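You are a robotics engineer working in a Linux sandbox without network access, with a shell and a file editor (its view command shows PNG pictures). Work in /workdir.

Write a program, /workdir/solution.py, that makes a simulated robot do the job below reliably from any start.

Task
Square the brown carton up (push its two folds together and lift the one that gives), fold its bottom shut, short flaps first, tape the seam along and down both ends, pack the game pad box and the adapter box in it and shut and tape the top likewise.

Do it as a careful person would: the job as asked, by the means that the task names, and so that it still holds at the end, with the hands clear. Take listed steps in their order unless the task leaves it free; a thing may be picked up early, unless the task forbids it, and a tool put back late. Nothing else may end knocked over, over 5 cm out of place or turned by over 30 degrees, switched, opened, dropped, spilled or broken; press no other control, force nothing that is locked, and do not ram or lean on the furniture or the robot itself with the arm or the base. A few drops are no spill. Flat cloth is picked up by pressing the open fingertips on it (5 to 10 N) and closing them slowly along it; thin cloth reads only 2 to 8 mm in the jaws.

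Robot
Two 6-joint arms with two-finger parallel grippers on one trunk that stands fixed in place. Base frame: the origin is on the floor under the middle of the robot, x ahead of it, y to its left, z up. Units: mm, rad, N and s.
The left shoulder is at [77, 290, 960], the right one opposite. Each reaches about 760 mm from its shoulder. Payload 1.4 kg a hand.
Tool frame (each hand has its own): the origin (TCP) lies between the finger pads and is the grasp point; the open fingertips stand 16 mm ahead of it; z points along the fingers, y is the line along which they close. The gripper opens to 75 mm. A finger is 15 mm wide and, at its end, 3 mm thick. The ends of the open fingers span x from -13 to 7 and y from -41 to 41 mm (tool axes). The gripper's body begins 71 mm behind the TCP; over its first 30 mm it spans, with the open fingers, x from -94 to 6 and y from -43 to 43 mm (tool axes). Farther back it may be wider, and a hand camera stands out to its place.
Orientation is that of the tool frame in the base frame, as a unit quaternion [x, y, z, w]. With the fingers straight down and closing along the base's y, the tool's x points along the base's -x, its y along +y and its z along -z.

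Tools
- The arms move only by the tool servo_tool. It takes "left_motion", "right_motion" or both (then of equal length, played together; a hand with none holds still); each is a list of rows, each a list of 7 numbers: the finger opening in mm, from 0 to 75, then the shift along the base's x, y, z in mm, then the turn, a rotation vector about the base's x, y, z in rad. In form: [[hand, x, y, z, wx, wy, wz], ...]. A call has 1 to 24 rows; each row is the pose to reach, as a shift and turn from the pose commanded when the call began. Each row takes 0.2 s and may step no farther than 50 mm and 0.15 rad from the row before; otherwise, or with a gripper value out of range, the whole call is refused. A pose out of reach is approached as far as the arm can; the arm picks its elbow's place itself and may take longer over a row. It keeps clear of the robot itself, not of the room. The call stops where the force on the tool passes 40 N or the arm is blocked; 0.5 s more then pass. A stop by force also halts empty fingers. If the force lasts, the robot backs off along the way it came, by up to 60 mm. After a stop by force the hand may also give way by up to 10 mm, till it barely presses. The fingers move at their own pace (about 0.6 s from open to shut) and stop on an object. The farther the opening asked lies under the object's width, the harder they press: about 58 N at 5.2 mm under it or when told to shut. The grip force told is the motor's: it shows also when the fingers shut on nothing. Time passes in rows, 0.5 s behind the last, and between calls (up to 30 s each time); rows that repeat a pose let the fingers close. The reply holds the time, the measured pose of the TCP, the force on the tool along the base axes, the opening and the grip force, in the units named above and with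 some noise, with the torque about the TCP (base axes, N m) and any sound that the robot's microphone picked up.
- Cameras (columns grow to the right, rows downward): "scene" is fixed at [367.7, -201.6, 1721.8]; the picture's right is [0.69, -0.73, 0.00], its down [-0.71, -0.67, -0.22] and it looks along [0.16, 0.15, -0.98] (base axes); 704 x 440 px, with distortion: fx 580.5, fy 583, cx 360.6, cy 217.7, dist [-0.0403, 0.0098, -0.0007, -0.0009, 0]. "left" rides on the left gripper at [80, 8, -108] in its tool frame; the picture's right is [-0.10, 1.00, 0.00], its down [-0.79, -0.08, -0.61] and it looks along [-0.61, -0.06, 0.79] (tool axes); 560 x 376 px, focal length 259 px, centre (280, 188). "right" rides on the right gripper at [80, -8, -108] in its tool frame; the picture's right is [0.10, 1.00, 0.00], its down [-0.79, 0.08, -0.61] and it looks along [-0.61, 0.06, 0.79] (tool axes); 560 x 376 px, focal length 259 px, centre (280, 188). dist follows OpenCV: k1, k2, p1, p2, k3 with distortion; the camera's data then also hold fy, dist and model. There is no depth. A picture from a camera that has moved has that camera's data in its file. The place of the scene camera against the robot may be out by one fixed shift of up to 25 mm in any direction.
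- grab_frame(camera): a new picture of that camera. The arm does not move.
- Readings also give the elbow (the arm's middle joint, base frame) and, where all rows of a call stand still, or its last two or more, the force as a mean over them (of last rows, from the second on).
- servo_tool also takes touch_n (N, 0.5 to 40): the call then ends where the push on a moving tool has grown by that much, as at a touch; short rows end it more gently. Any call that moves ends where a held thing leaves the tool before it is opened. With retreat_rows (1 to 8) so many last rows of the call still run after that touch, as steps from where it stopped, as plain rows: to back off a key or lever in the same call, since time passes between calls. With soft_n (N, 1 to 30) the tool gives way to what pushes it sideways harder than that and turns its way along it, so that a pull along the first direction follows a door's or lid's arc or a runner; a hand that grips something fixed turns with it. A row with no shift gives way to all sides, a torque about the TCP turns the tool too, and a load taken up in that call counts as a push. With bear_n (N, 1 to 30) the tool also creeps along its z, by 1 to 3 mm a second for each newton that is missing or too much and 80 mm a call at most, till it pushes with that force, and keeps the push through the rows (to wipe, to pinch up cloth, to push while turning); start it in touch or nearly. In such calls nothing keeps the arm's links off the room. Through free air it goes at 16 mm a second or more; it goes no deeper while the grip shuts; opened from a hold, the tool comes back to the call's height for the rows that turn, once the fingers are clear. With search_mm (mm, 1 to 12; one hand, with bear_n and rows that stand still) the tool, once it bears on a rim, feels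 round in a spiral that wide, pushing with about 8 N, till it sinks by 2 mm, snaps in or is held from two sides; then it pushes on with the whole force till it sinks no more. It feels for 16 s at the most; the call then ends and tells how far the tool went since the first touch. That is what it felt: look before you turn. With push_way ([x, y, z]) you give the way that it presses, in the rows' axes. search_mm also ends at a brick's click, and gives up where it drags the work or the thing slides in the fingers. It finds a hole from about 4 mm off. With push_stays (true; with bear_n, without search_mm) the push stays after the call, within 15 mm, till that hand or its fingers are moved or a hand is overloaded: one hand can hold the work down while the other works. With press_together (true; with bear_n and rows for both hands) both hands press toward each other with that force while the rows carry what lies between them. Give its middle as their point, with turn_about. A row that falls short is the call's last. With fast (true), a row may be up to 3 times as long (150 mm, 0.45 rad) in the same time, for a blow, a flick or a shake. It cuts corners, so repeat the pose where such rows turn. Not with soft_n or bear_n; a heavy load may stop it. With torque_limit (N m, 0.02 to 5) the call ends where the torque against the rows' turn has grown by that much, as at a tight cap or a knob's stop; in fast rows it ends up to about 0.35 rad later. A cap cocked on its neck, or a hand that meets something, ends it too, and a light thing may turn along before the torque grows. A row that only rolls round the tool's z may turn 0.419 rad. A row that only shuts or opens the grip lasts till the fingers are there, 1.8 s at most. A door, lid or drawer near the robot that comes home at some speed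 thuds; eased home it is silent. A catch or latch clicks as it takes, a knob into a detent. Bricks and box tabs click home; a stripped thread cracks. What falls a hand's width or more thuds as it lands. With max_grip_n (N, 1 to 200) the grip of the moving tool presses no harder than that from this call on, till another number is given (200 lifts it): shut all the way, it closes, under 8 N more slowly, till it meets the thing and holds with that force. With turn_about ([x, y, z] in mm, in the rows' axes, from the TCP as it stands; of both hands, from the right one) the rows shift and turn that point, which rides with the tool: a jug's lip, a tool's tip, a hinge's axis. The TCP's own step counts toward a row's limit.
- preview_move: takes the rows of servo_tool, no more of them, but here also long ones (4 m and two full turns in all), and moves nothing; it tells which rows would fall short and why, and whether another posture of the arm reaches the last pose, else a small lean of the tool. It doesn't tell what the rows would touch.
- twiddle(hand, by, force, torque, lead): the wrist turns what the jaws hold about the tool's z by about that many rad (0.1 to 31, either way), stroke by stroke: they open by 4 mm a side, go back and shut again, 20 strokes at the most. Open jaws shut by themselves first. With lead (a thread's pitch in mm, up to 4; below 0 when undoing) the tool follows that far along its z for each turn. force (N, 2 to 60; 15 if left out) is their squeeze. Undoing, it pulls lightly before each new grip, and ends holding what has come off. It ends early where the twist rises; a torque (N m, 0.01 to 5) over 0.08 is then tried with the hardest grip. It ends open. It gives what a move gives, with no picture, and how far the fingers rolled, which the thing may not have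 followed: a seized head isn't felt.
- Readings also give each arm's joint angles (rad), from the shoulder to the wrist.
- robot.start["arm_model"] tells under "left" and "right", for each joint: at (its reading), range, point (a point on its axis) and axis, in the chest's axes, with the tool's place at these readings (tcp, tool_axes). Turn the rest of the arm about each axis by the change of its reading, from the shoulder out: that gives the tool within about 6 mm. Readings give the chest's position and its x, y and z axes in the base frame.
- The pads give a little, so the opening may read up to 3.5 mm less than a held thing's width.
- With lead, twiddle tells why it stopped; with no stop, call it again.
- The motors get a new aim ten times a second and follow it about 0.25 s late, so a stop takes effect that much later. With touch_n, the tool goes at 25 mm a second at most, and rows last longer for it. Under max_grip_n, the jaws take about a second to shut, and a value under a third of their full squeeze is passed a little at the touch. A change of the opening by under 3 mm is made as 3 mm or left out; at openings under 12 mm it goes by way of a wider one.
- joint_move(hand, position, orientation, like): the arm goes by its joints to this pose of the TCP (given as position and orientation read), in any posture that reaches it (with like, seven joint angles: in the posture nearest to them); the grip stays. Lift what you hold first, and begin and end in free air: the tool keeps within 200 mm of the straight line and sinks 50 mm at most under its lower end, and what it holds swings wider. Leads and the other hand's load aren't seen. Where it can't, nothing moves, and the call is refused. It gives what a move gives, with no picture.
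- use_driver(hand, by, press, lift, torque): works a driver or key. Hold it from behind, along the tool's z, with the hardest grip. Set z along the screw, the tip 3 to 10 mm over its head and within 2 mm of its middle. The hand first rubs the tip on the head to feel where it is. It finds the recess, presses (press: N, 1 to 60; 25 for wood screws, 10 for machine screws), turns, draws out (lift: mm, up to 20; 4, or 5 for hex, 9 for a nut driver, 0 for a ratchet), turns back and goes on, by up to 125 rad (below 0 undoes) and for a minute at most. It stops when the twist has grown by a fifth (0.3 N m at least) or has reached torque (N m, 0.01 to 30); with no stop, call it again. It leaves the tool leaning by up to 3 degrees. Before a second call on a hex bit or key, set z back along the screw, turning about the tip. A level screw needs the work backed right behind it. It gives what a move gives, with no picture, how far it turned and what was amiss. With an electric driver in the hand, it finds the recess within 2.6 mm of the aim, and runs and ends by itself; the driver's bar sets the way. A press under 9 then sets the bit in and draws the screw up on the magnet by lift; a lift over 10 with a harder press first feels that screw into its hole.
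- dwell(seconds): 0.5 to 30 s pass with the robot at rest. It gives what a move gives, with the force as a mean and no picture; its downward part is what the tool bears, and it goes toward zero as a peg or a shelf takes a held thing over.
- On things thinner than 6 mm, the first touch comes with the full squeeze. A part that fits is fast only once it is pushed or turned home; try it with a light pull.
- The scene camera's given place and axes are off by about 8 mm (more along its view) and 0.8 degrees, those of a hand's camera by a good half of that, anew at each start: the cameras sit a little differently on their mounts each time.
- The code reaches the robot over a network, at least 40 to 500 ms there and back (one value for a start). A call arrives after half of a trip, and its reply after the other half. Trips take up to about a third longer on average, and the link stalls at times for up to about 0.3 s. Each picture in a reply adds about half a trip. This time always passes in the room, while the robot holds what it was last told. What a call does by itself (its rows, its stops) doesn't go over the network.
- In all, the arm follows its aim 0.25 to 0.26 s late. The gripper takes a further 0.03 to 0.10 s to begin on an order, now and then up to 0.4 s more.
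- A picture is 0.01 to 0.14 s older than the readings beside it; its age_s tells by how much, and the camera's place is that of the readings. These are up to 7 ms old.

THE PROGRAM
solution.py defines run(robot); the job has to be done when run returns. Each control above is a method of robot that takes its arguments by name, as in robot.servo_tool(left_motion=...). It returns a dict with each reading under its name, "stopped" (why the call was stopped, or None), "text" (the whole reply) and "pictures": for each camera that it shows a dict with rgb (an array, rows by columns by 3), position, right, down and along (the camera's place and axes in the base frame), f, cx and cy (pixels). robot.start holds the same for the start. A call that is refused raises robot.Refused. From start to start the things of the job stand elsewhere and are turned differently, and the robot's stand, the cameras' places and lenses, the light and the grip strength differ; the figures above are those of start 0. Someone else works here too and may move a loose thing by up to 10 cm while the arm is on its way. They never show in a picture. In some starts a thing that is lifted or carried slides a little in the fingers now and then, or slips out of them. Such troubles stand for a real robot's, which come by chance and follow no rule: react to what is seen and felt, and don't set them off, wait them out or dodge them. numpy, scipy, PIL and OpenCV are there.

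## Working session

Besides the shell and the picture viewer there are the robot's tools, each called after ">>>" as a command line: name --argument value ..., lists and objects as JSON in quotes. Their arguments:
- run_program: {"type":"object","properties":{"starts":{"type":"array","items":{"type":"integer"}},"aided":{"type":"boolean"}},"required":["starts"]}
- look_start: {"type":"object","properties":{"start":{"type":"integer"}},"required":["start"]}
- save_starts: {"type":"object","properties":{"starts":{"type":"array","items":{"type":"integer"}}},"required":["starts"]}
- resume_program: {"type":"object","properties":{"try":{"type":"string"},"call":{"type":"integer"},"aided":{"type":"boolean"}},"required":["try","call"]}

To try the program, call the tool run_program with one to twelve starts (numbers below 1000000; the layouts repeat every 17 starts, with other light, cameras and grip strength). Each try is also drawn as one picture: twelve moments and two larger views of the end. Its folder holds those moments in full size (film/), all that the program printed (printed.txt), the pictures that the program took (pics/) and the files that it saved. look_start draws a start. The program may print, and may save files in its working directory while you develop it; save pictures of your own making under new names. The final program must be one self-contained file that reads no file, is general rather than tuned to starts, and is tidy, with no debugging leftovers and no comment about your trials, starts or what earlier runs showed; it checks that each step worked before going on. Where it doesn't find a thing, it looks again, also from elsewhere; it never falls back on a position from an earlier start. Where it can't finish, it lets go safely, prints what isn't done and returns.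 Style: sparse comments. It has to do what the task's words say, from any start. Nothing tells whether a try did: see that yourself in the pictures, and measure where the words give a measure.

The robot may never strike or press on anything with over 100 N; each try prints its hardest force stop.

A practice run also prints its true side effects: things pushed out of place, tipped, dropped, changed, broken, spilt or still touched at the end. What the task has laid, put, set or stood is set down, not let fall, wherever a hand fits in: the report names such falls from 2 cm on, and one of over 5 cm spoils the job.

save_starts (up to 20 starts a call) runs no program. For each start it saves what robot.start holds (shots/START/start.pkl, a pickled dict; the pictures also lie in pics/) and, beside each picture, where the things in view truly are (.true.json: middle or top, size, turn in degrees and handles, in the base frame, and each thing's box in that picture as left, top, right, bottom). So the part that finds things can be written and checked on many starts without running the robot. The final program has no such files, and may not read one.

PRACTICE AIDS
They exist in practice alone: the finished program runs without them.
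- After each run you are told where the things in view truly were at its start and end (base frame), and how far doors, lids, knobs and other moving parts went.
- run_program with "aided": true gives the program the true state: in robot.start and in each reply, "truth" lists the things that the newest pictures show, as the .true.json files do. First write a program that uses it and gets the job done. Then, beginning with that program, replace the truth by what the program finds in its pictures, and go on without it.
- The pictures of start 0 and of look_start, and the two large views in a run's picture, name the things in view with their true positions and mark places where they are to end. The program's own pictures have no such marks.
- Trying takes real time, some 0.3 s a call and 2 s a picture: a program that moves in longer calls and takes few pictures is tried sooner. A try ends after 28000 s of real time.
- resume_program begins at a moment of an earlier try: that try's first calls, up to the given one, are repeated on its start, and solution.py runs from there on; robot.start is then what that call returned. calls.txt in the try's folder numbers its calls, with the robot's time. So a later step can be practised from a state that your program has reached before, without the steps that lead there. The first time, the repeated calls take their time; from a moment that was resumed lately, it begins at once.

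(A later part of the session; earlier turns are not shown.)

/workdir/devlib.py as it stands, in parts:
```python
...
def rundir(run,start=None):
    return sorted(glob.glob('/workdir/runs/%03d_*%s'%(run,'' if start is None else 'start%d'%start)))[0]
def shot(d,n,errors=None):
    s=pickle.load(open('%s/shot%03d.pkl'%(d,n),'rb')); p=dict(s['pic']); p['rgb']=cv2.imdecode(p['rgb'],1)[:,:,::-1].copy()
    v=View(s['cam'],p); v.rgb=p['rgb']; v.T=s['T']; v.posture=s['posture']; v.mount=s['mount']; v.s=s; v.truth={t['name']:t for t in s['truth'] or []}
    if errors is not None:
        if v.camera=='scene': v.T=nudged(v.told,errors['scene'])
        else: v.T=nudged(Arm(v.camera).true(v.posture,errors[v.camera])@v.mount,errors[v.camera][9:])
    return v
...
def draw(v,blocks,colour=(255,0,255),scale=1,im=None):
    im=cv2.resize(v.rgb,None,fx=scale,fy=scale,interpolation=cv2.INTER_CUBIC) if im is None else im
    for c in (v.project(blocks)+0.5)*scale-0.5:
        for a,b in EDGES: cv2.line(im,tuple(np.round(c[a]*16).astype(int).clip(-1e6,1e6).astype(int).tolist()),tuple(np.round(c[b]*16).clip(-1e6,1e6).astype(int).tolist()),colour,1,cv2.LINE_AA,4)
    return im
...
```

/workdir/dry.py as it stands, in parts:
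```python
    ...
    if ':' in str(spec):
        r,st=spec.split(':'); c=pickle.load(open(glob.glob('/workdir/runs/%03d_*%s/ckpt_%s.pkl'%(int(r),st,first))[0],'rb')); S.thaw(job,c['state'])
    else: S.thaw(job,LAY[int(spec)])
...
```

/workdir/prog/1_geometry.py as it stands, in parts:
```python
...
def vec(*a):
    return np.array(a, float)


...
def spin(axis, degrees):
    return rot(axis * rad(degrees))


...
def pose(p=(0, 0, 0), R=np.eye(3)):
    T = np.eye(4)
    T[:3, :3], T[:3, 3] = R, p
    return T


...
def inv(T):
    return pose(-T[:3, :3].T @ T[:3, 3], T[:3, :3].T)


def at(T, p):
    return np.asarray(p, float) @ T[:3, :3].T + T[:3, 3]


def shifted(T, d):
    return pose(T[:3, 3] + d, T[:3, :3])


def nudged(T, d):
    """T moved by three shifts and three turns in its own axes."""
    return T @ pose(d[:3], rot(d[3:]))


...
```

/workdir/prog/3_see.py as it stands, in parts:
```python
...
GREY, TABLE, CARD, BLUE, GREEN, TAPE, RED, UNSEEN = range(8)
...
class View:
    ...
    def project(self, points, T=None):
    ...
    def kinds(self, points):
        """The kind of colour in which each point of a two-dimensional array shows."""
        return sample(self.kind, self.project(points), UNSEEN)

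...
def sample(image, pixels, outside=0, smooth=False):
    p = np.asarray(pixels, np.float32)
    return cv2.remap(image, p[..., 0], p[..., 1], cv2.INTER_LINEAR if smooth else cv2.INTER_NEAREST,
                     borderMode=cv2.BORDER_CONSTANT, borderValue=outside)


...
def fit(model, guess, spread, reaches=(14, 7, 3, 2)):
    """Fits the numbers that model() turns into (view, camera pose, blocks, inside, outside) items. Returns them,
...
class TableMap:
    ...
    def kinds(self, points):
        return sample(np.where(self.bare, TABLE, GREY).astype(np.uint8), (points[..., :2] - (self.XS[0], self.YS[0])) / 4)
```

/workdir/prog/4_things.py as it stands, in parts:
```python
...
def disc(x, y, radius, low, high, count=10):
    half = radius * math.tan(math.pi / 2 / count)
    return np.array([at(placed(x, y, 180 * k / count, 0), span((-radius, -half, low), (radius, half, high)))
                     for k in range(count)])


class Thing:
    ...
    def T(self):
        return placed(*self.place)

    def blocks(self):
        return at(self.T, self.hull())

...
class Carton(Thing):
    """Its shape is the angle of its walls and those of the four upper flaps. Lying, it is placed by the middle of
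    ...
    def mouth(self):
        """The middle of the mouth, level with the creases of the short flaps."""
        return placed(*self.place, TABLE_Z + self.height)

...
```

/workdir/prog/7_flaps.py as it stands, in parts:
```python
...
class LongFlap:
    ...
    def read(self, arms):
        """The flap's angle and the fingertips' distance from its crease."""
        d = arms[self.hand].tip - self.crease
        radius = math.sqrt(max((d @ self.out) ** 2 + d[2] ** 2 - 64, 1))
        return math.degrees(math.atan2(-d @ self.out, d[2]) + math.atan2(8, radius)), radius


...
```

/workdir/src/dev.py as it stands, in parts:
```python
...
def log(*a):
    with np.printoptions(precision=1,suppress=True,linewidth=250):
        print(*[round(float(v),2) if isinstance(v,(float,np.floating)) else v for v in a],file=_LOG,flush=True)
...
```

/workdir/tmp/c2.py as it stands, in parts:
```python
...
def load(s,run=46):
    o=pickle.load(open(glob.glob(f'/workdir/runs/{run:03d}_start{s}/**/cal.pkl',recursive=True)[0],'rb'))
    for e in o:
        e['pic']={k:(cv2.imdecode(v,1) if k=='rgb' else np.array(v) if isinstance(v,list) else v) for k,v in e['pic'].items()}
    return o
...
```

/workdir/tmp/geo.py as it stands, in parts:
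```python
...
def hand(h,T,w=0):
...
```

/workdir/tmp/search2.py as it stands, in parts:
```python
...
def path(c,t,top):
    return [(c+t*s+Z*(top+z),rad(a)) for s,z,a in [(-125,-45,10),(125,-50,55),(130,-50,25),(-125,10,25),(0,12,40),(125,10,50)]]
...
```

```bash
cd /workdir; for s in 63 64 35 53 52; do ./T 61 $s; done | cut -c1-900; ./p <<'E'
d=rundir(61,59)
ims=[]
for n in range(59,70):
    v=shot(d,n); print(n,v.camera,v.s['time']); im=cv2.resize(v.rgb,(560,376)); cv2.putText(im,str(n),(5,20),0,0.7,(255,0,255),2); ims.append(im)
ims=ims[3:]
while len(ims)%3: ims.append(ims[0]*0)
cv2.imwrite('tmp/a.png',np.vstack([np.hstack(ims[i:i+3]) for i in range(0,len(ims),3)])[:,:,::-1])
E
```

```text
## 061_start63
touch [10 -104 11] 22 [0 -0 -2]|wall [-8 -126 -48] 14 [0 7 -0] [r]|up [-5 -117 -19] 14 [-0 6 0] [r]|edge [1 -109 14] 19 [-0 0 0]|over [-1 -96 11] 22 [0 -0 -2]|top [-5 -78 17] 26 [-0 1 -8] [rr]|t95 [-9 81 17] 39 [-0 0 -8] [rrrrr]|pin [-9 81 17] 39 [-0 0 -8]|edge [-3 122 -13] 59 [0 -1 -0] [r]|on [-5 117 -9] 60 [-0 -5 -0] [r]|w [-5 117 -13] 60 [-0 -6 -1]|w [-5 117 -17] 60 [-0 -6 -1] [r]|w [-5 117 -23] 60 [0 -6 -1]|w [-5 117 -27] 60 [-0 -6 -1]|w [-4 117 -33] 60 [-0 -5 -1]|w [-4 117 -38] 60 [-0 -5 -1] [r]|w [-5 117 -43] 60 [-0 -6 -1]|w [-4 117 -48] 60 [-0 -5 -1]|cut48 [-5 117 -52] 49 [-0 -3 -0]|cut40 [-6 117 -55] 41 [-1 -3 0] [SNAP]
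touch [11 -101 12] 21 [1 -0 -3]|wall [-4 -125 -48] 14 [-0 7 -0] [r]|up [-1 -126 -14] 16 [-0 7 0] [r]|edge [2 -110 15] 19 [-0 -0 0]|over [-1 -99 11] 22 [-0 -0 -2]|top [-5 -78 17] 25 [-0 1 -8] [rr]|t95 [-11 80 17] 39 [-0 0 -8] [rrrr]|pin [-11 80 17] 39 [-0 0 -8]|edge [-1 123 -13] 59 [0 -1 -0] [r]|on [-0 122 -11] 59 [-0 -6 -0] [r]|w [-0 122 -16] 59 [-0 -6 -0] [r]|w [-0 123 -21] 59 [-0 -6 -1]|w [-0 123 -26] 59 [-0 -6 -0]|w [-0 123 -31] 59 [-0 -6 -1]|w [-0 123 -35] 59 [-0 -6 -1] [r]|w [-0 123 -41] 59 [-0 -6 -0]|w [-0 123 -46] 59 [-0 -6 -0]|w [-0 123 -50] 59 [0 -7 -1] [SNAPr]|cut48 [-2 122 -54] 48 [-1 -4 -0]|cut40 [-2 123 -54] 40 [-0 -4 -0] [SNAP]|
## 061_start64
touch [10 -105 12] 22 [0 -0 -2]|wall [-2 -121 -48] 13 [0 7 -0] [r]|up [-2 -120 -16] 15 [-0 6 0] [r]|edge [4 -113 18] 20 [-0 0 0]|over [0 -99 11] 22 [-0 -0 -2] [r]|top [-3 -75 17] 25 [-0 0 -8] [r]|t95 [-4 89 16] 38 [-0 0 -8] [rrrr]|pin [-4 90 15] 38 [-0 0 -8]|edge [-2 123 -14] 59 [0 -1 -0] [r]|on [-6 120 -15] 59 [-0 -5 -0] [r]|w [-6 121 -20] 59 [0 -6 -0] [r]|w [-6 120 -24] 59 [-0 -6 -0]|w [-5 120 -29] 59 [-0 -5 -0]|w [-5 120 -34] 60 [-0 -5 -0]|w [-5 120 -40] 60 [-0 -5 -0] [r]|w [-5 121 -45] 60 [-0 -5 -0]|w [-5 121 -50] 59 [-0 -5 -0]|w [-6 121 -54] 59 [-0 -6 -0]|cut48 [-8 119 -57] 48 [-0 -3 -0]|cut40 [-7 118 -57] 40 [-1 -3 0] [SNAP]
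touch [11 -105 10] 22 [0 -0 -2]|wall [-2 -123 -48] 14 [-0 7 -0] [r]|up [2 -126 -13] 16 [-1 7 1] [r]|edge [7 -114 19] 20 [-0 0 0]|over [1 -99 12] 23 [-0 -0 -1]|top [-0 -77 18] 26 [-0 1 -7] [rr]|t95 [-5 87 16] 38 [-0 0 -8] [rrrr]|pin [-5 87 16] 38 [-0 0 -8]|edge [-1 122 -16] 59 [-0 -0 0] [r]|on [-3 124 -18] 59 [-0 -5 0] [r]|w [-3 124 -22] 59 [-0 -6 -0]|w [-3 124 -26] 59 [-0 -6 -0]|w [-2 124 -32] 59 [-0 -5 -0]|w [-2 124 -36] 59 [-0 -5 -0]|w [-2 124 -41] 59 [-0 -5 -0] [r]|w [-4 125 -46] 59 [0 -6 -0]|w [-3 125 -50] 59 [0 -6 -0] [SNAPr]|w [-4 125 -54] 59 [0 -7 -1]|cut48 [-6 123 -57] 48 [-0 -4 -0]|cut40 [-7 122 -57] 40 [-0 -3 -0] [SNAP]|
## 061_start35
touch [13 -106 14] 22 [0 -0 -2] [r]|wall [-3 -127 -44] 14 [0 7 -1] [r]|up [-1 -118 -14] 15 [0 6 -0] [r]|edge [5 -114 18] 20 [-0 0 0]|over [0 -100 11] 23 [-0 0 -1]|top [-5 -75 17] 25 [0 0 -8] [rr]|t95 [-8 83 17] 39 [-0 0 -8] [rrrrr]|pin [-8 84 17] 39 [-0 0 -8]|edge [-3 122 -11] 59 [1 -2 -0] [r]|on [-3 120 -12] 59 [-0 -5 -0] [r]|w [-4 119 -15] 60 [0 -6 -1]|w [-4 120 -20] 60 [0 -6 -1] [r]|w [-4 120 -25] 60 [0 -6 -1]|w [-4 120 -30] 59 [0 -6 -1]|w [-4 120 -35] 60 [0 -6 -1]|w [-4 120 -39] 60 [0 -6 -1] [r]|w [-4 120 -45] 59 [-0 -6 -1]|w [-4 120 -50] 60 [0 -6 -1]|cut48 [-5 119 -55] 48 [-1 -3 0]|cut40 [-5 119 -56] 40 [-1 -3 0] [SNAP]
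touch [12 -107 15] 22 [1 -0 -3]|wall [-1 -127 -47] 14 [-0 7 0]|up [1 -126 -13] 16 [-1 6 1]|edge [5 -113 15] 20 [-1 0 1]|over [2 -102 12] 23 [-0 0 -1]|top [-2 -77 18] 26 [-0 1 -8] [r]|t95 [-7 80 17] 39 [-1 1 -7] [rrrr]|pin [-8 81 17] 39 [-1 1 -7]|edge [-6 104 14] 64 [-0 -0 -4] [r]|on [-45 73 13] 69 [0 -1 -1] [SNAP]|w [-44 72 14] 70 [0 -1 -2]|w [-45 70 14] 70 [0 -1 -3]|w [-45 68 14] 71 [-0 -1 -4]|w [-47 66 14] 72 [0 -2 -5]|w [-47 65 14] 73 [-0 -2 -5]|w [-48 62 15] 74 [-0 -1 -6]|w [-48 61 15] 75 [-0 -2 -7]|w [-50 59 15] 76 [-0 -2 -8]|cut48 [-46 45 14] 64 [0 -1 -9]|cut40 [-31 37 14] 55 [0 0 -8] [r]|cut34 [-13 36 15] 48 [-0 2 -7]|cut26 [10 44 15] 38 [1 -0 -8]|
## 061_start53
touch [8 -103 6] 21 [0 -0 -1]|wall [-4 -133 -44] 15 [0 7 -0] [r]|up [-4 -120 -19] 15 [-0 6 0] [r]|edge [4 -112 16] 19 [-0 0 0]|over [-0 -99 12] 22 [-0 -0 -2]|top [-3 -77 18] 26 [-0 1 -8] [rr]|t95 [-7 79 21] 40 [-0 0 -8] [rrrrr]|pin [-7 80 20] 40 [-0 0 -8]|edge [-1 122 -13] 59 [-0 -1 0] [r]|on [-4 117 -12] 60 [-1 -4 0] [r]|w [-4 117 -14] 60 [-0 -5 -0] [r]|w [-4 117 -20] 60 [-0 -5 -0]|w [-3 117 -24] 60 [-0 -5 -0]|w [-3 118 -29] 60 [-0 -5 -0]|w [-3 118 -35] 60 [-1 -5 -0] [r]|w [-3 118 -39] 60 [-0 -5 -0]|w [-3 118 -45] 60 [-0 -5 -0]|w [-3 118 -48] 60 [-0 -5 -0]|cut48 [-4 117 -53] 49 [-1 -2 0]|cut40 [-5 117 -54] 41 [-1 -3 0]|cut34 [-3 120 -52] 35 [0 -4 -1] [SNAP]
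touch [9 -102 7] 21 [0 -0 -2]|wall [-0 -135 -44] 16 [-1 8 0] [r]|up [1 -125 -13] 16 [-1 7 1] [rr]|edge [4 -112 15] 19 [-0 0 0]|over [0 -98 12] 22 [-0 -0 -2]|top [-2 -78 18] 26 [-0 1 -7] [rr]|t95 [-7 79 20] 40 [-0 1 -8] [rrrr]|pin [-7 79 20] 40 [-0 1 -8]|edge [-3 105 17] 63 [-0 -0 -4] [r]|on [-44 73 16] 69 [-0 -0 -2] [SNAP]|w [-44 72 17] 70 [-0 -0 -2]|w [-45 69 17] 71 [-0 -0 -3]|w [-45 67 17] 72 [-0 -0 -4]|w [-47 65 17] 72 [-0 -0 -5]|w [-47 63 17] 73 [-0 -1 -6]|w [-49 60 18] 75 [-0 -0 -7]|w [-49 59 18] 76 [-1 -0 -7]|w [-50 58 18] 76 [-0 -1 -8]|cut48 [-46 43 17] 64 [0 0 -9]|cut40 [-27 38 17] 55 [0 1 -8]|cut34 [-6 38 18] 48 [-1 2 -6] [r]|cut26 [15 44 18] 39 [0 0 -6]|
## 061_start52
touch [13 -106 14] 22 [0 -0 -2]|wall [-3 -129 -43] 14 [0 7 -1] [r]|up [-4 -119 -16] 15 [0 6 0] [r]|edge [5 -114 19] 20 [-0 0 0]|over [-0 -99 12] 22 [-0 -0 -2]|top [-3 -76 17] 25 [-0 0 -8] [rr]|t95 [-9 82 16] 39 [-0 0 -8] [rrrrr]|pin [-9 83 16] 39 [-0 0 -8]|edge [0 124 -13] 58 [-0 -1 -0] [r]|on [0 125 -14] 59 [-0 -6 -0]|w [0 125 -17] 59 [-0 -6 -0]|w [0 125 -22] 59 [-0 -6 -0]|w [0 126 -27] 59 [-0 -6 -0]|w [0 126 -33] 59 [-0 -6 -0]|w [0 126 -37] 59 [-0 -6 -1]|w [1 126 -42] 59 [-0 -6 -1]|w [1 126 -46] 59 [-0 -6 -1]|w [1 126 -50] 59 [0 -7 -1]|cut48 [-1 125 -55] 48 [-0 -4 -0]|cut40 [-1 125 -55] 40 [-0 -4 -0] [SNAP]|
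59 right 421.7
60 right 428.8
61 scene 439.8
62 right 439.8
63 left 443.1
64 left 446.9
65 left 471.8
66 right 471.8
67 right 535.0
68 scene 554.0
69 left 557.6
```

View /workdir/tmp/a.png

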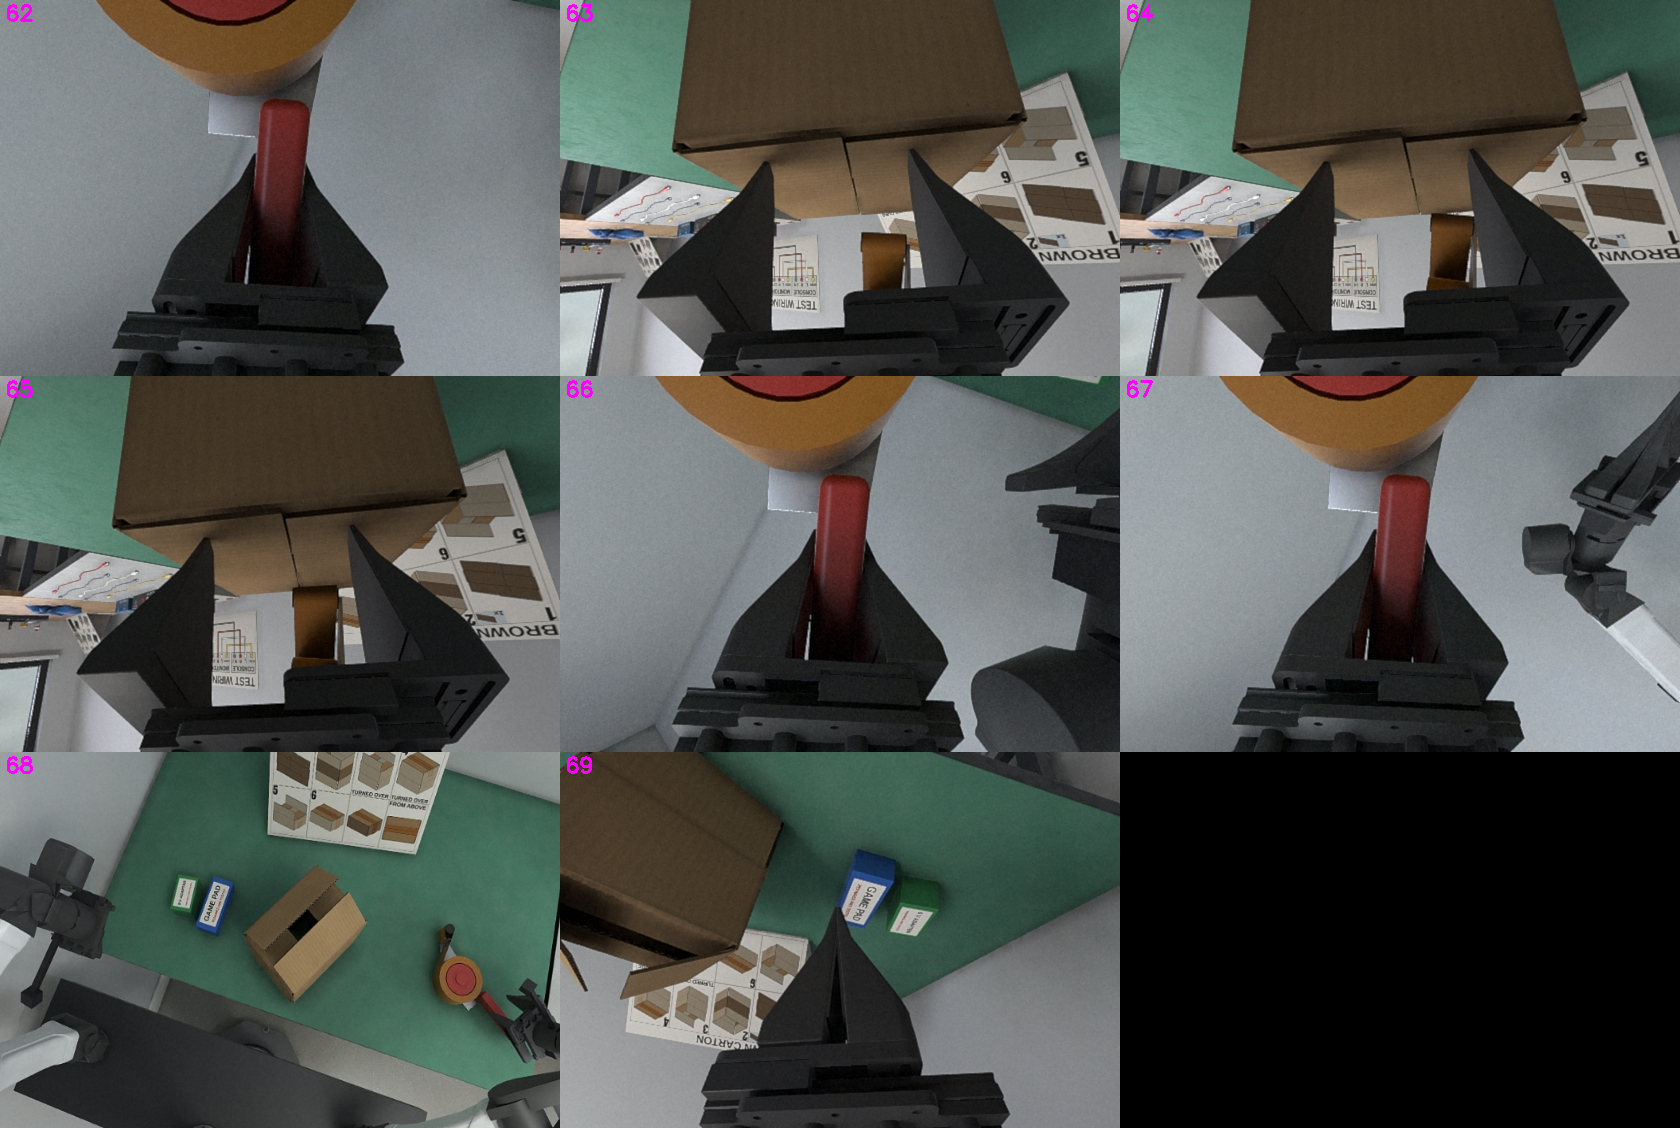

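```bash
cd /workdir; ./p <<'E'
ims=[]
for st in (59,56,61,63,64,35,53,52):
    d=rundir(61,st)
    S=[pickle.load(open(f,'rb')) for f in sorted(glob.glob(d+'/shot*.pkl'))]
    idx=[i for i in range(2,len(S)-1) if all(S[j]['cam']=='left' for j in (i-2,i-1,i)) and S[i+1]['cam']=='right' and S[i]['time']>200]
    print(st,idx)
    for i in idx:
        row=[]
        for n in (i-2,i):
            v=shot(d,n); im=v.rgb[110:320,190:400].copy(); im=np.clip((im/255.)**0.7*255,0,255).astype(np.uint8); cv2.putText(im,'%d/%d'%(st,n),(5,200),0,0.5,(255,0,255),1); row.append(im)
        ims.append(np.hstack(row))
while len(ims)%4: ims.append(ims[0]*0)
cv2.imwrite('tmp/a.png',np.vstack([np.hstack(ims[i:i+4]) for i in range(0,len(ims),4)])[:,:,::-1])
E
```

```text
59 [65]
56 [73, 124]
61 [61, 100]
63 [64, 105]
64 [65, 103]
35 [66, 109]
53 [65, 109]
52 [67]
```

View /workdir/tmp/a.png

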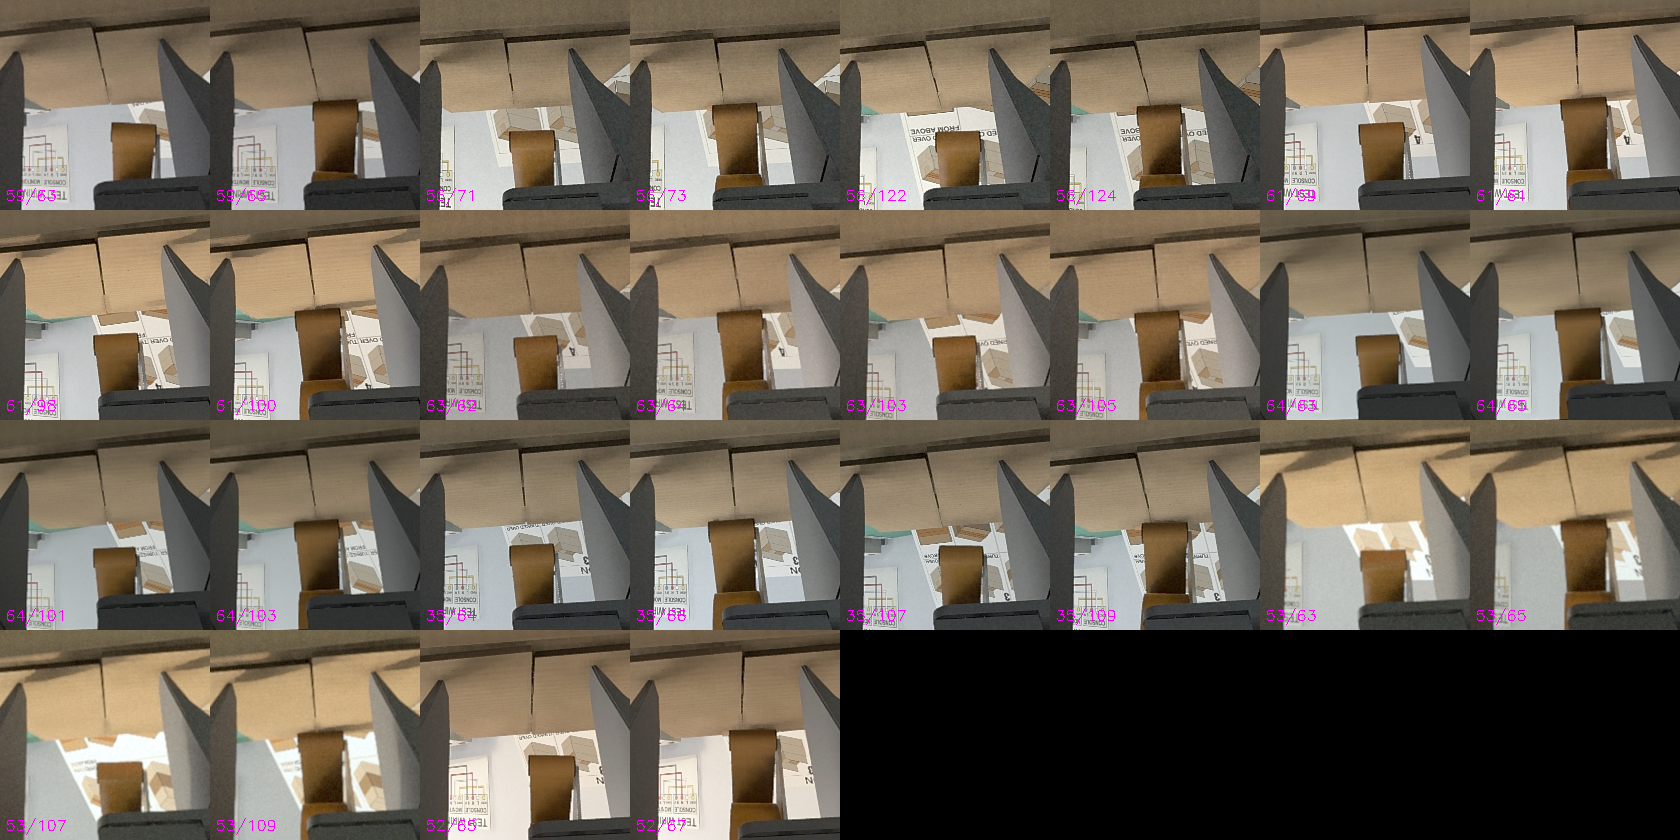

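```bash
cd /workdir
./p <<'E'
ims=[]
for st,n in ((59,63),(59,65),(56,71),(64,63),(53,107),(52,65)):
    d=rundir(61,st); v=shot(d,n); S=v.s['state']
    c=Carton(S['carton']['place']); vars(c).update(S['carton'])
    G=v.s['now']['right']@inv(S['gun']['grip'])
    bl=at(G,np.concatenate([disc(140,-50.5,12,5,53,2),disc(36.5,8.5,53.5,5,53,4)]))
    sc=3
    v.rgb=np.clip((v.rgb/255.)**0.7*255,0,255).astype(np.uint8)
    im=draw(v,bl,(255,0,255),sc); im=draw(v,c.blocks()[[1,7]],(0,255,255),sc,im)
    k=cv2.resize(PAL[v.kind],None,fx=sc,fy=sc,interpolation=0)
    ims.append(np.vstack([a[130*sc:310*sc,230*sc:390*sc] for a in (im,k)]))
ims=[cv2.resize(i,None,fx=0.62,fy=0.62,interpolation=cv2.INTER_AREA) for i in ims]
cv2.imwrite('tmp/a.png',np.hstack(ims)[:,:,::-1])
E
```

```text
(no output)
```

View /workdir/tmp/a.png

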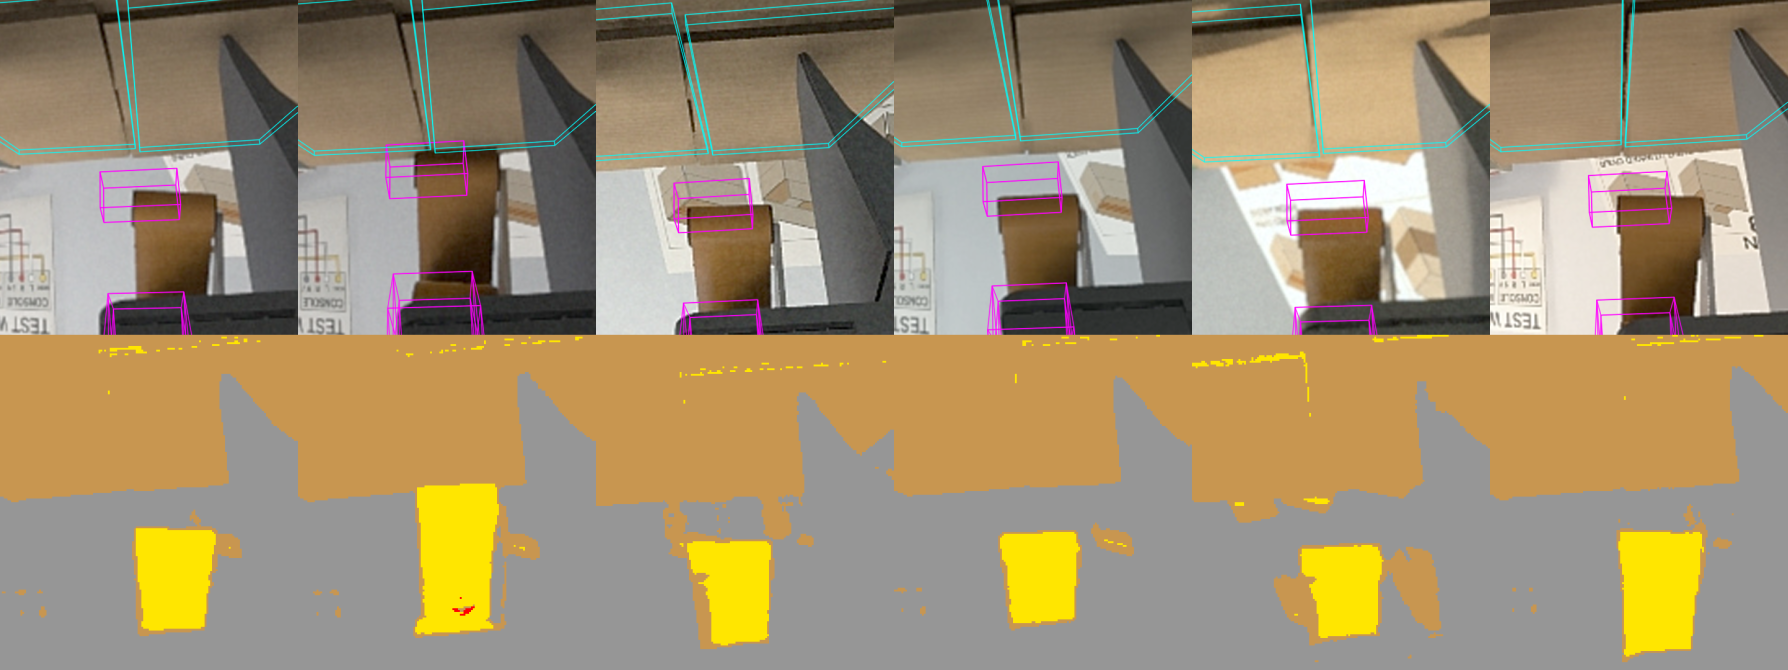

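```bash
cd /workdir; cat > w/ends.py <<'E'
def rect(v,C,s,H=100,sc=1.5):
    xs=np.arange(-90,90,1/sc); zs=np.arange(15,-H-8,-1/sc)
    P=np.stack(np.meshgrid(xs,113*s,zs,indexing='ij'),-1)[:,0].transpose(1,0,2)
    return sample(v.rgb,v.project(at(C,P)),0,True)
def recttop(v,C,sc=1.5*123/180/1.3):
    xs=np.arange(90,-90,-1/sc); ys=np.arange(125,-125,-1/sc)
    P=np.stack(np.meshgrid(xs,ys,7,indexing='ij'),-1)[:,:,0]
    return sample(v.rgb,v.project(at(C,P)),0,True)
def mouth_of(v):
    S=v.s['state']; c=Carton(S['carton']['place']); vars(c).update(S['carton']); return c.mouth
E
./p <<'E'
exec(open('w/ends.py').read())
rows=[]
for st in (56,61,63,64,35,53,52):
    d=rundir(61,st); row=[]
    S=[pickle.load(open(f,'rb')) for f in sorted(glob.glob(d+'/shot*.pkl'))]
    for a,b in (('insp','turn'),('insp2','back')):
        got={}
        if os.path.exists(d+'/ckpt_%s.pkl'%b):
            t0,t1=[pickle.load(open(d+'/ckpt_%s.pkl'%k,'rb'))['time'] for k in (a,b)]
            for i,s in enumerate(S):
                if t0<s['time']<t1:
                    v=shot(d,i); C=mouth_of(v); side=1 if at(inv(C),v.T[:3,3])[1]>0 else -1
                    got[side]=rect(v,C,side,sc=1.2)
        for side in (1,-1):
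            im=got.get(side,np.zeros((148,216,3),np.uint8)); im=np.clip((im/255.)**0.6*255,0,255).astype(np.uint8); cv2.putText(im,'%d %s %d'%(st,a,side),(3,140),0,0.45,(255,0,255),1); row.append(im)
    rows.append(np.hstack(row))
rows.append(rows[0]*0)
cv2.imwrite('tmp/a.png',np.hstack([np.vstack(rows[:4]),np.vstack(rows[4:])])[:,:,::-1])
E
```

```text
(no output)
```

View /workdir/tmp/a.png

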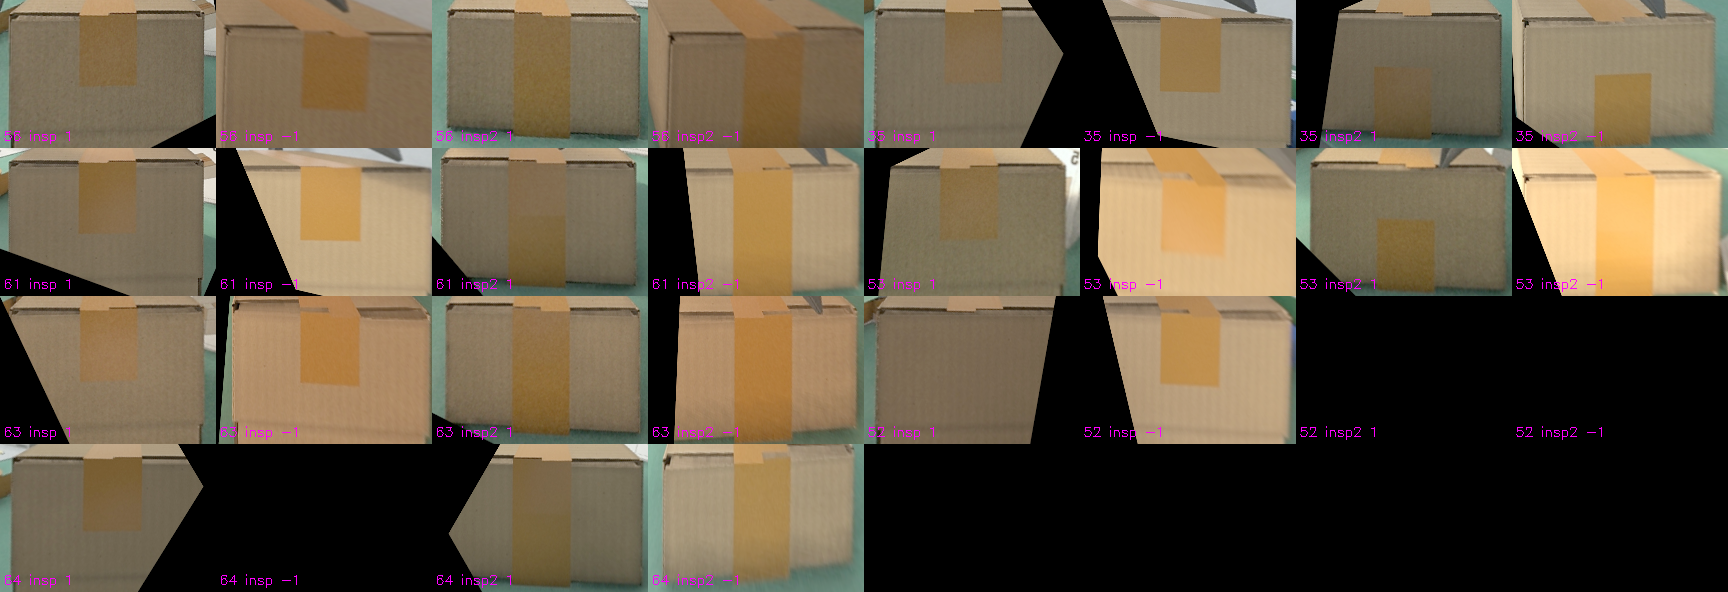

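```bash
cd /workdir
cat > w/roll.py <<'E'
ROLL=disc(140,-50.5,12.3,5,53,6)
def drooped(grip,a):
    return pose(grip[:3,3],spin(Y,-a)@grip[:3,:3])
def sight(v,c,hand,grip):
    def model(p):
        T=nudged(v.T,p[:6]); G=shifted(hand@inv(drooped(grip,p[6])),c.mouth[:3,:3]@vec(p[7],0,p[8]))
        return [(v,T,c.blocks(),[CARD],[TABLE,GREY]),(v,T,at(G,ROLL),[TAPE],[GREY,CARD])]
    p,uns,m=fit(model,np.r_[np.zeros(6),4,0,0],np.r_[4,4,4,np.radians([2,2,2]),4,5,8],(24,14,7,3,2))
    return p,uns,m,model(p)
E
./p <<'E'
exec(open('w/roll.py').read())
ims=[]
for st,idx in ((59,[65]),(56,[73,124]),(61,[61,100]),(63,[64,105]),(64,[65,103]),(35,[66,109]),(53,[65,109]),(52,[67])):
    d=rundir(61,st)
    for i in idx:
        out=[]
        for n in (i-2,i-1,i):
            v=shot(d,n); S=v.s['state']; c=Carton(S['carton']['place']); vars(c).update(S['carton'])
            p,uns,m,M=sight(v,c,v.s['now']['right'],S['gun']['grip'])
            r=at(inv(c.mouth),M[1][2].mean((0,1)))
            out+=[p[6:],m,r[[0,2]],'|']
            if n==i-2:
                v.T=M[0][1]; v.rgb=np.clip((v.rgb/255.)**0.7*255,0,255).astype(np.uint8)
                im=draw(v,M[0][2][[1,7,9]],(0,255,255),1); im=draw(v,M[1][2][:1],(255,0,255),1,im); ims.append(im[60:300,90:480])
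        log(st,i,*out)
ims=ims[:12]
cv2.imwrite('tmp/a.png',np.vstack([np.hstack(ims[i:i+4]) for i in range(0,len(ims),4)])[:,:,::-1])
E
```

```text
59 65 [7.  0.7 5.2] [120  55] [24.6 43.7] | [6.9 0.7 2.8] [117  50] [37.8 20.4] | [ 5.2  3.  -5.2] [112  54] [16.7 16.9] |
56 73 [ 3.9 -0.7  5.5] [123  34] [13.1 47. ] | [3.4 1.8 3.8] [123  53] [23.6 16. ] | [ 3.9  0.9 -2.7] [120  50] [11.9 15.4] |
56 124 [5.  1.8 7.2] [121  44] [21.1 47.6] | [3.9 1.1 5.2] [117  54] [24.4 15.9] | [ 3.6  0.8 -2.3] [118  37] [11.9 15. ] |
61 61 [2.3 1.4 5.9] [125  50] [ 9.6 45. ] | [2.5 1.2 3.7] [111  57] [21.2 16.8] | [ 1.6  0.6 -2.6] [112  47] [ 2.4 15.9] |
61 100 [1.6 0.3 6.4] [105  44] [ 7.1 44.7] | [ 1.8 -0.4  4.1] [111  38] [19.1 17.6] | [ 1.2 -0.6 -2.2] [105  43] [ 0.7 16.4] |
63 64 [1.7 0.4 6.4] [126  46] [ 4.1 46.3] | [1.  0.  4.1] [116  46] [14.4 17.5] | [ 0.8 -0.5 -1.9] [121  47] [-3.3 16.7] |
63 105 [ 0.7 -1.   5.6] [106  40] [ 0.4 44.8] | [ 0.7 -1.3  3.2] [102  62] [12.1 17.1] | [ 0.4 -1.4 -2.7] [102  49] [-5.8 16.5] |
64 65 [ 1.8 -0.3  6.1] [123  42] [ 6.9 46.6] | [ 1.6 -1.1  5.7] [123  38] [15.5 19.7] | [ 0.4 -1.4 -1. ] [115  52] [-3.7 18.2] |
64 103 [  2.8   0.3 -22.4] [105  16] [12.3 18.8] | [1.  0.2 5.5] [105  53] [15.3 17.6] | [ 0.2 -1.2 -0.4] [105  53] [-1.5 17.6] |
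35 66 [ 1.6 -1.3  3.4] [122  45] [ 4.6 44. ] | [ 0.6 -2.2  0.2] [117  44] [12.8 16.3] | [-0.3 -2.6 -5.3] [110  44] [-8.9 16.1] |
35 109 [6.3 1.7 3.2] [110  40] [22.7 44. ] | [5.5 0.8 0.7] [110  44] [32.3 18.4] | [ 5.4  1.3 -5.6] [105  57] [17.6 17.5] |
53 65 [ 3.6 -0.9 10.5] [118  41] [12.2 51.6] | [3.5 0.1 8.6] [118  47] [20.9 17.3] | [ 4.  -0.7  1.4] [111  32] [ 9.7 16.3] |
53 109 [3.6 1.1 9.2] [100  33] [15.  51.1] | [2.5 0.3 6.8] [90 38] [18.3 15.7] | [2.9 0.3 0.1] [96 36] [ 7.6 14.8] |
52 67 [4.6 0.4 3.6] [115  47] [17.5 45.5] | [ 5.2 -0.5  2.5] [111  51] [30.7 19.1] | [ 3.7 -0.6 -4. ] [110  48] [ 9.3 17.3] |
```

View /workdir/tmp/a.png

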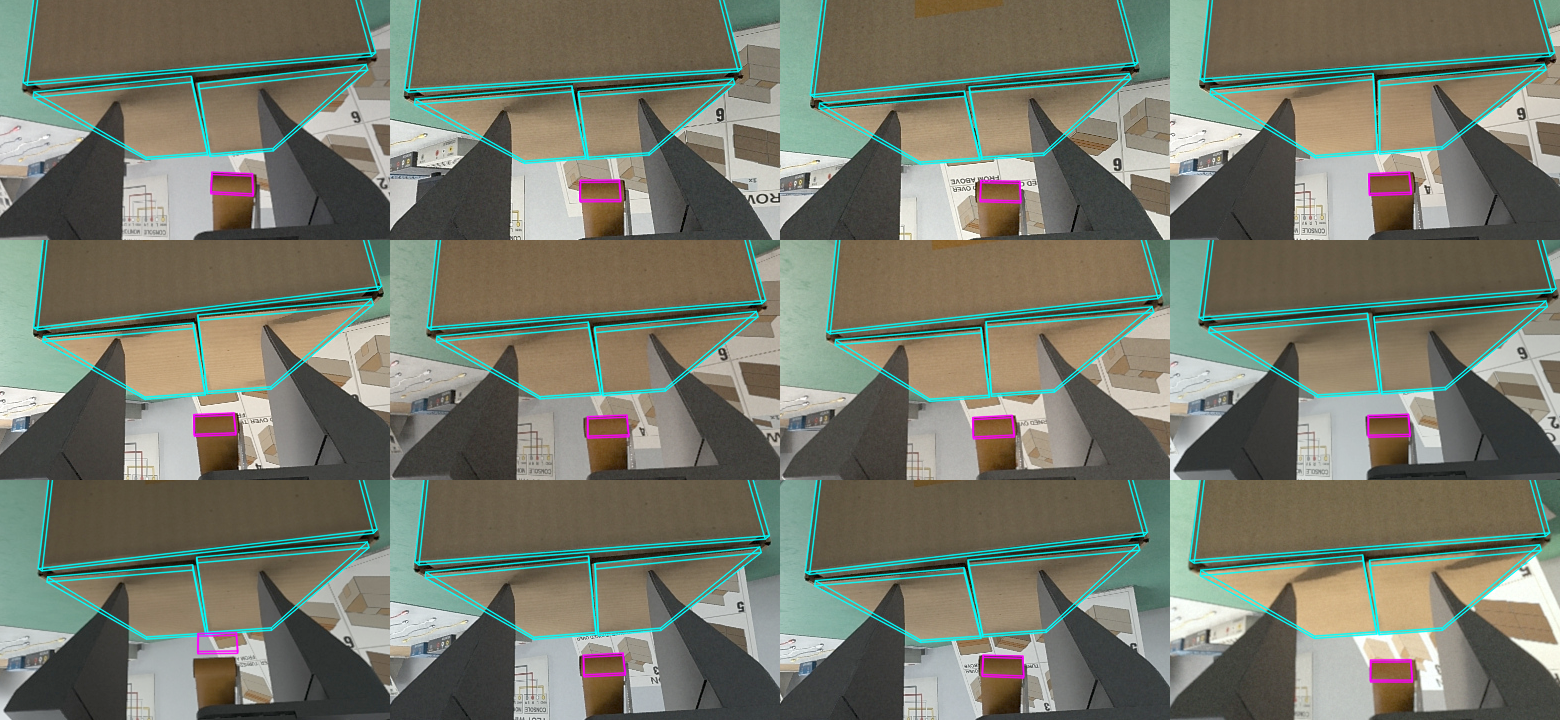

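```bash
cd /workdir
./p <<'E'
exec(open('w/ends.py').read())
def band(v,C,rows):
    xs=np.r_[-12:13:4,-62:-37:4,38:63:4]
    P=at(C,np.array([[(x,y,z) for x in xs] for y,z in rows]))
    t=sample(v.tint,v.project(P),smooth=True); k=v.kinds(P)
    ok=np.isin(k,(CARD,TAPE)).mean(1)>0.9
    w=t[...,0]-t[...,1]
    d=np.median(w[:,:7],1)-np.maximum(np.median(w[:,7:14],1),np.median(w[:,14:],1))
    return ' '.join('%d'%(100*a) if o else '-' for a,o in zip(d,ok))
for run,sts in ((61,(56,61,63,64,35,53,52,59)),(60,(54,55))):
  for st in sts:
    d=rundir(run,st)
    S=[pickle.load(open(f,'rb')) for f in sorted(glob.glob(d+'/shot*.pkl'))]
    for a,b in (('insp','turn'),('insp2','back')):
        if os.path.exists(d+'/ckpt_%s.pkl'%b) and os.path.exists(d+'/ckpt_%s.pkl'%a):
            ck=pickle.load(open(d+'/ckpt_%s.pkl'%a,'rb')); c=Carton((0,0,0)); vars(c).update(ck['state']['carton']); C=c.mouth
            t0,t1=[pickle.load(open(d+'/ckpt_%s.pkl'%k,'rb'))['time'] for k in (a,b)]
            i=max(i for i,s in enumerate(S) if s['time']<t0 and s['cam']=='scene')
            out=[band(shot(d,i),C,[(y,5) for y in range(-100,101,20)])]
            for i,s in enumerate(S):
                if t0<s['time']<t1:
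                    v=shot(d,i); side=1 if at(inv(C),v.T[:3,3])[1]>0 else -1
                    out+=['|',side,':',band(v,C,[(113*side,z) for z in range(-10,-41,-10)])]
            print(st,a,*out)
E
```

```text
56 insp 59 60 59 59 62 61 63 60 59 58 60 | 1 : 57 48 45 47 | -1 : 29 60 59 68
56 insp2 - - - 64 66 65 64 65 65 63 66 | 1 : 46 48 55 55 | -1 : 42 46 45 47
61 insp 72 67 64 62 57 50 46 41 41 41 45 | 1 : 72 63 47 40 | -1 : 71 71 72 -
61 insp2 71 65 65 61 59 52 45 31 27 28 38 | 1 : 26 25 24 31 | -1 : 76 78 78 80
63 insp 75 75 75 72 71 69 69 72 70 70 69 | 1 : 52 42 33 35 | -1 : 70 69 70 74
63 insp2 73 72 72 73 72 69 70 69 70 69 69 | 1 : 39 48 56 64 | -1 : 80 77 76 82
64 insp 48 46 44 44 45 47 48 50 54 57 59 | 1 : 78 70 54 45
64 insp2 47 45 45 45 46 46 49 52 54 57 57 | 1 : - - 36 37 | -1 : 65 63 63 60
35 insp 25 16 10 4 1 0 1 7 12 18 27 | 1 : 48 37 32 32 | -1 : 57 58 - -
35 insp2 21 13 9 7 4 3 5 8 14 21 26 | 1 : 0 0 0 6 | -1 : 0 0 0 -1
53 insp 79 76 80 79 78 76 77 73 68 60 57 | 1 : 51 42 38 37 | -1 : 18 67 58 49
53 insp2 76 81 76 75 74 60 60 61 56 63 73 | 1 : 0 -2 -1 0 | -1 : 66 59 50 46
52 insp 50 47 44 41 41 45 48 54 55 59 59 | 1 : 0 0 -1 1 | -1 : 76 76 74 74
59 insp -1 -1 0 1 - - - 2 1 0 3 | 1 : - 0 -1 -3
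54 insp 69 65 63 57 55 49 43 43 47 50 49 | 1 : 65 61 53 44 | -1 : 72 72 71 74
54 insp2 70 66 62 53 49 49 50 49 52 59 64 | 1 : 39 41 45 50 | -1 : 79 77 79 80
55 insp 77 74 75 75 73 74 71 72 69 68 70 | 1 : 58 45 38 33 | -1 : 77 73 73 73
55 insp2 75 75 73 73 74 72 70 71 71 70 73 | 1 : - 22 23 32 | -1 : 81 79 80 81
```

```bash
cd /workdir; cat > w/band.py <<'E'
def band(v,C,rows):
    xs=np.r_[-12:13:4,-62:-37:4,38:63:4]
    P=at(C,np.array([[(x,y,z) for x in xs] for y,z in rows]))
    t=sample(v.tint,v.project(P),smooth=True); k=v.kinds(P); l=np.log(sample(v.light,v.project(P),1,smooth=True))
    ok=np.isin(k,(CARD,TAPE)).mean(1)>0.9
    f=lambda w:np.median(w[:,:7],1)-np.maximum(np.median(w[:,7:14],1),np.median(w[:,14:],1))
    return ' '.join('%d'%(100*a) if o else '-' for a,o in zip(f(t[...,0]-t[...,1]),ok)),' '.join('%d'%(100*a) if o else '-' for a,o in zip(f(l),ok))
E
./p <<'E'
exec(open('w/band.py').read())
for run,sts in ((61,(56,61,35,53,59)),):
  for st in sts:
    d=rundir(run,st)
    S=[pickle.load(open(f,'rb')) for f in sorted(glob.glob(d+'/shot*.pkl'))]
    for a,b in (('insp','turn'),('insp2','back')):
        if os.path.exists(d+'/ckpt_%s.pkl'%b) and os.path.exists(d+'/ckpt_%s.pkl'%a):
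            ck=pickle.load(open(d+'/ckpt_%s.pkl'%a,'rb')); c=Carton((0,0,0)); vars(c).update(ck['state']['carton']); C=c.mouth
            t0,t1=[pickle.load(open(d+'/ckpt_%s.pkl'%k,'rb'))['time'] for k in (a,b)]
            i=max(i for i,s in enumerate(S) if s['time']<t0 and s['cam']=='scene')
            rows=[(y,5) for y in range(-100,101,20)]
            out=['light',band(shot(d,i),C,rows)[1]]
            for i,s in enumerate(S):
                if t0<s['time']<t1:
                    v=shot(d,i); e=at(inv(C),v.T[:3,3])
                    out+=['|',e.round(),band(v,C,rows)[0]]
            print(st,a,*out)
E
```

```text
56 insp light -17 -20 -20 -20 -21 -17 -18 -18 -17 -17 -14 | [  8. 299.  79.] - 17 18 15 17 18 21 23 25 28 32 | [-154. -252.   82.] - - - - - 31 23 14 12 - -
56 insp2 light - - - -18 -17 -17 -15 -19 -17 -14 -15 | [-14. 339. 102.] 5 30 31 29 32 34 35 37 37 37 42 | [-131. -263.  106.] 46 45 - - - - - - - - -
61 insp light -22 -22 -21 -23 -21 -17 -16 -14 -9 -2 -3 | [  6. 291.  60.] - 6 2 2 4 5 6 8 12 16 16 | [ -89. -262.   21.] - - - - - - - - - - -
61 insp2 light -19 -17 -18 -17 -19 -16 -19 -31 -31 -24 -17 | [-21. 317.  88.] 3 19 20 - - - - - 16 18 24 | [ -44. -266.   84.] - - - - - - - - - - -
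35 insp light -5 0 1 5 5 8 8 6 1 -1 -3 | [ -9. 336. 108.] - - - - - - - - - - - | [ -81. -262.   24.] - - - -4 2 5 5 - - - -
35 insp2 light -1 2 6 8 9 9 9 4 2 0 -4 | [  9. 303.  84.] - - - - - - - - - - - | [-106. -265.   89.] - - - - - 14 17 23 29 34 39
53 insp light -19 -19 -20 -21 -16 -15 -16 -22 -26 -33 -33 | [ -8. 328.  85.] - - - - - - - - - - - | [-111. -211.  144.] 68 67 - - - - - - - - -
53 insp2 light -18 -21 -21 -27 -41 -39 -27 -24 -36 -31 -23 | [ -2. 286.  74.] -10 -2 9 10 9 - - - - - 35 | [ -98. -276.   74.] 39 31 23 21 26 30 32 34 27 - -
59 insp light -46 -63 -78 -86 - - - -81 -86 -84 -59 | [ 21. 350.  91.] - - -3 -10 -2 -7 - - - - -
```

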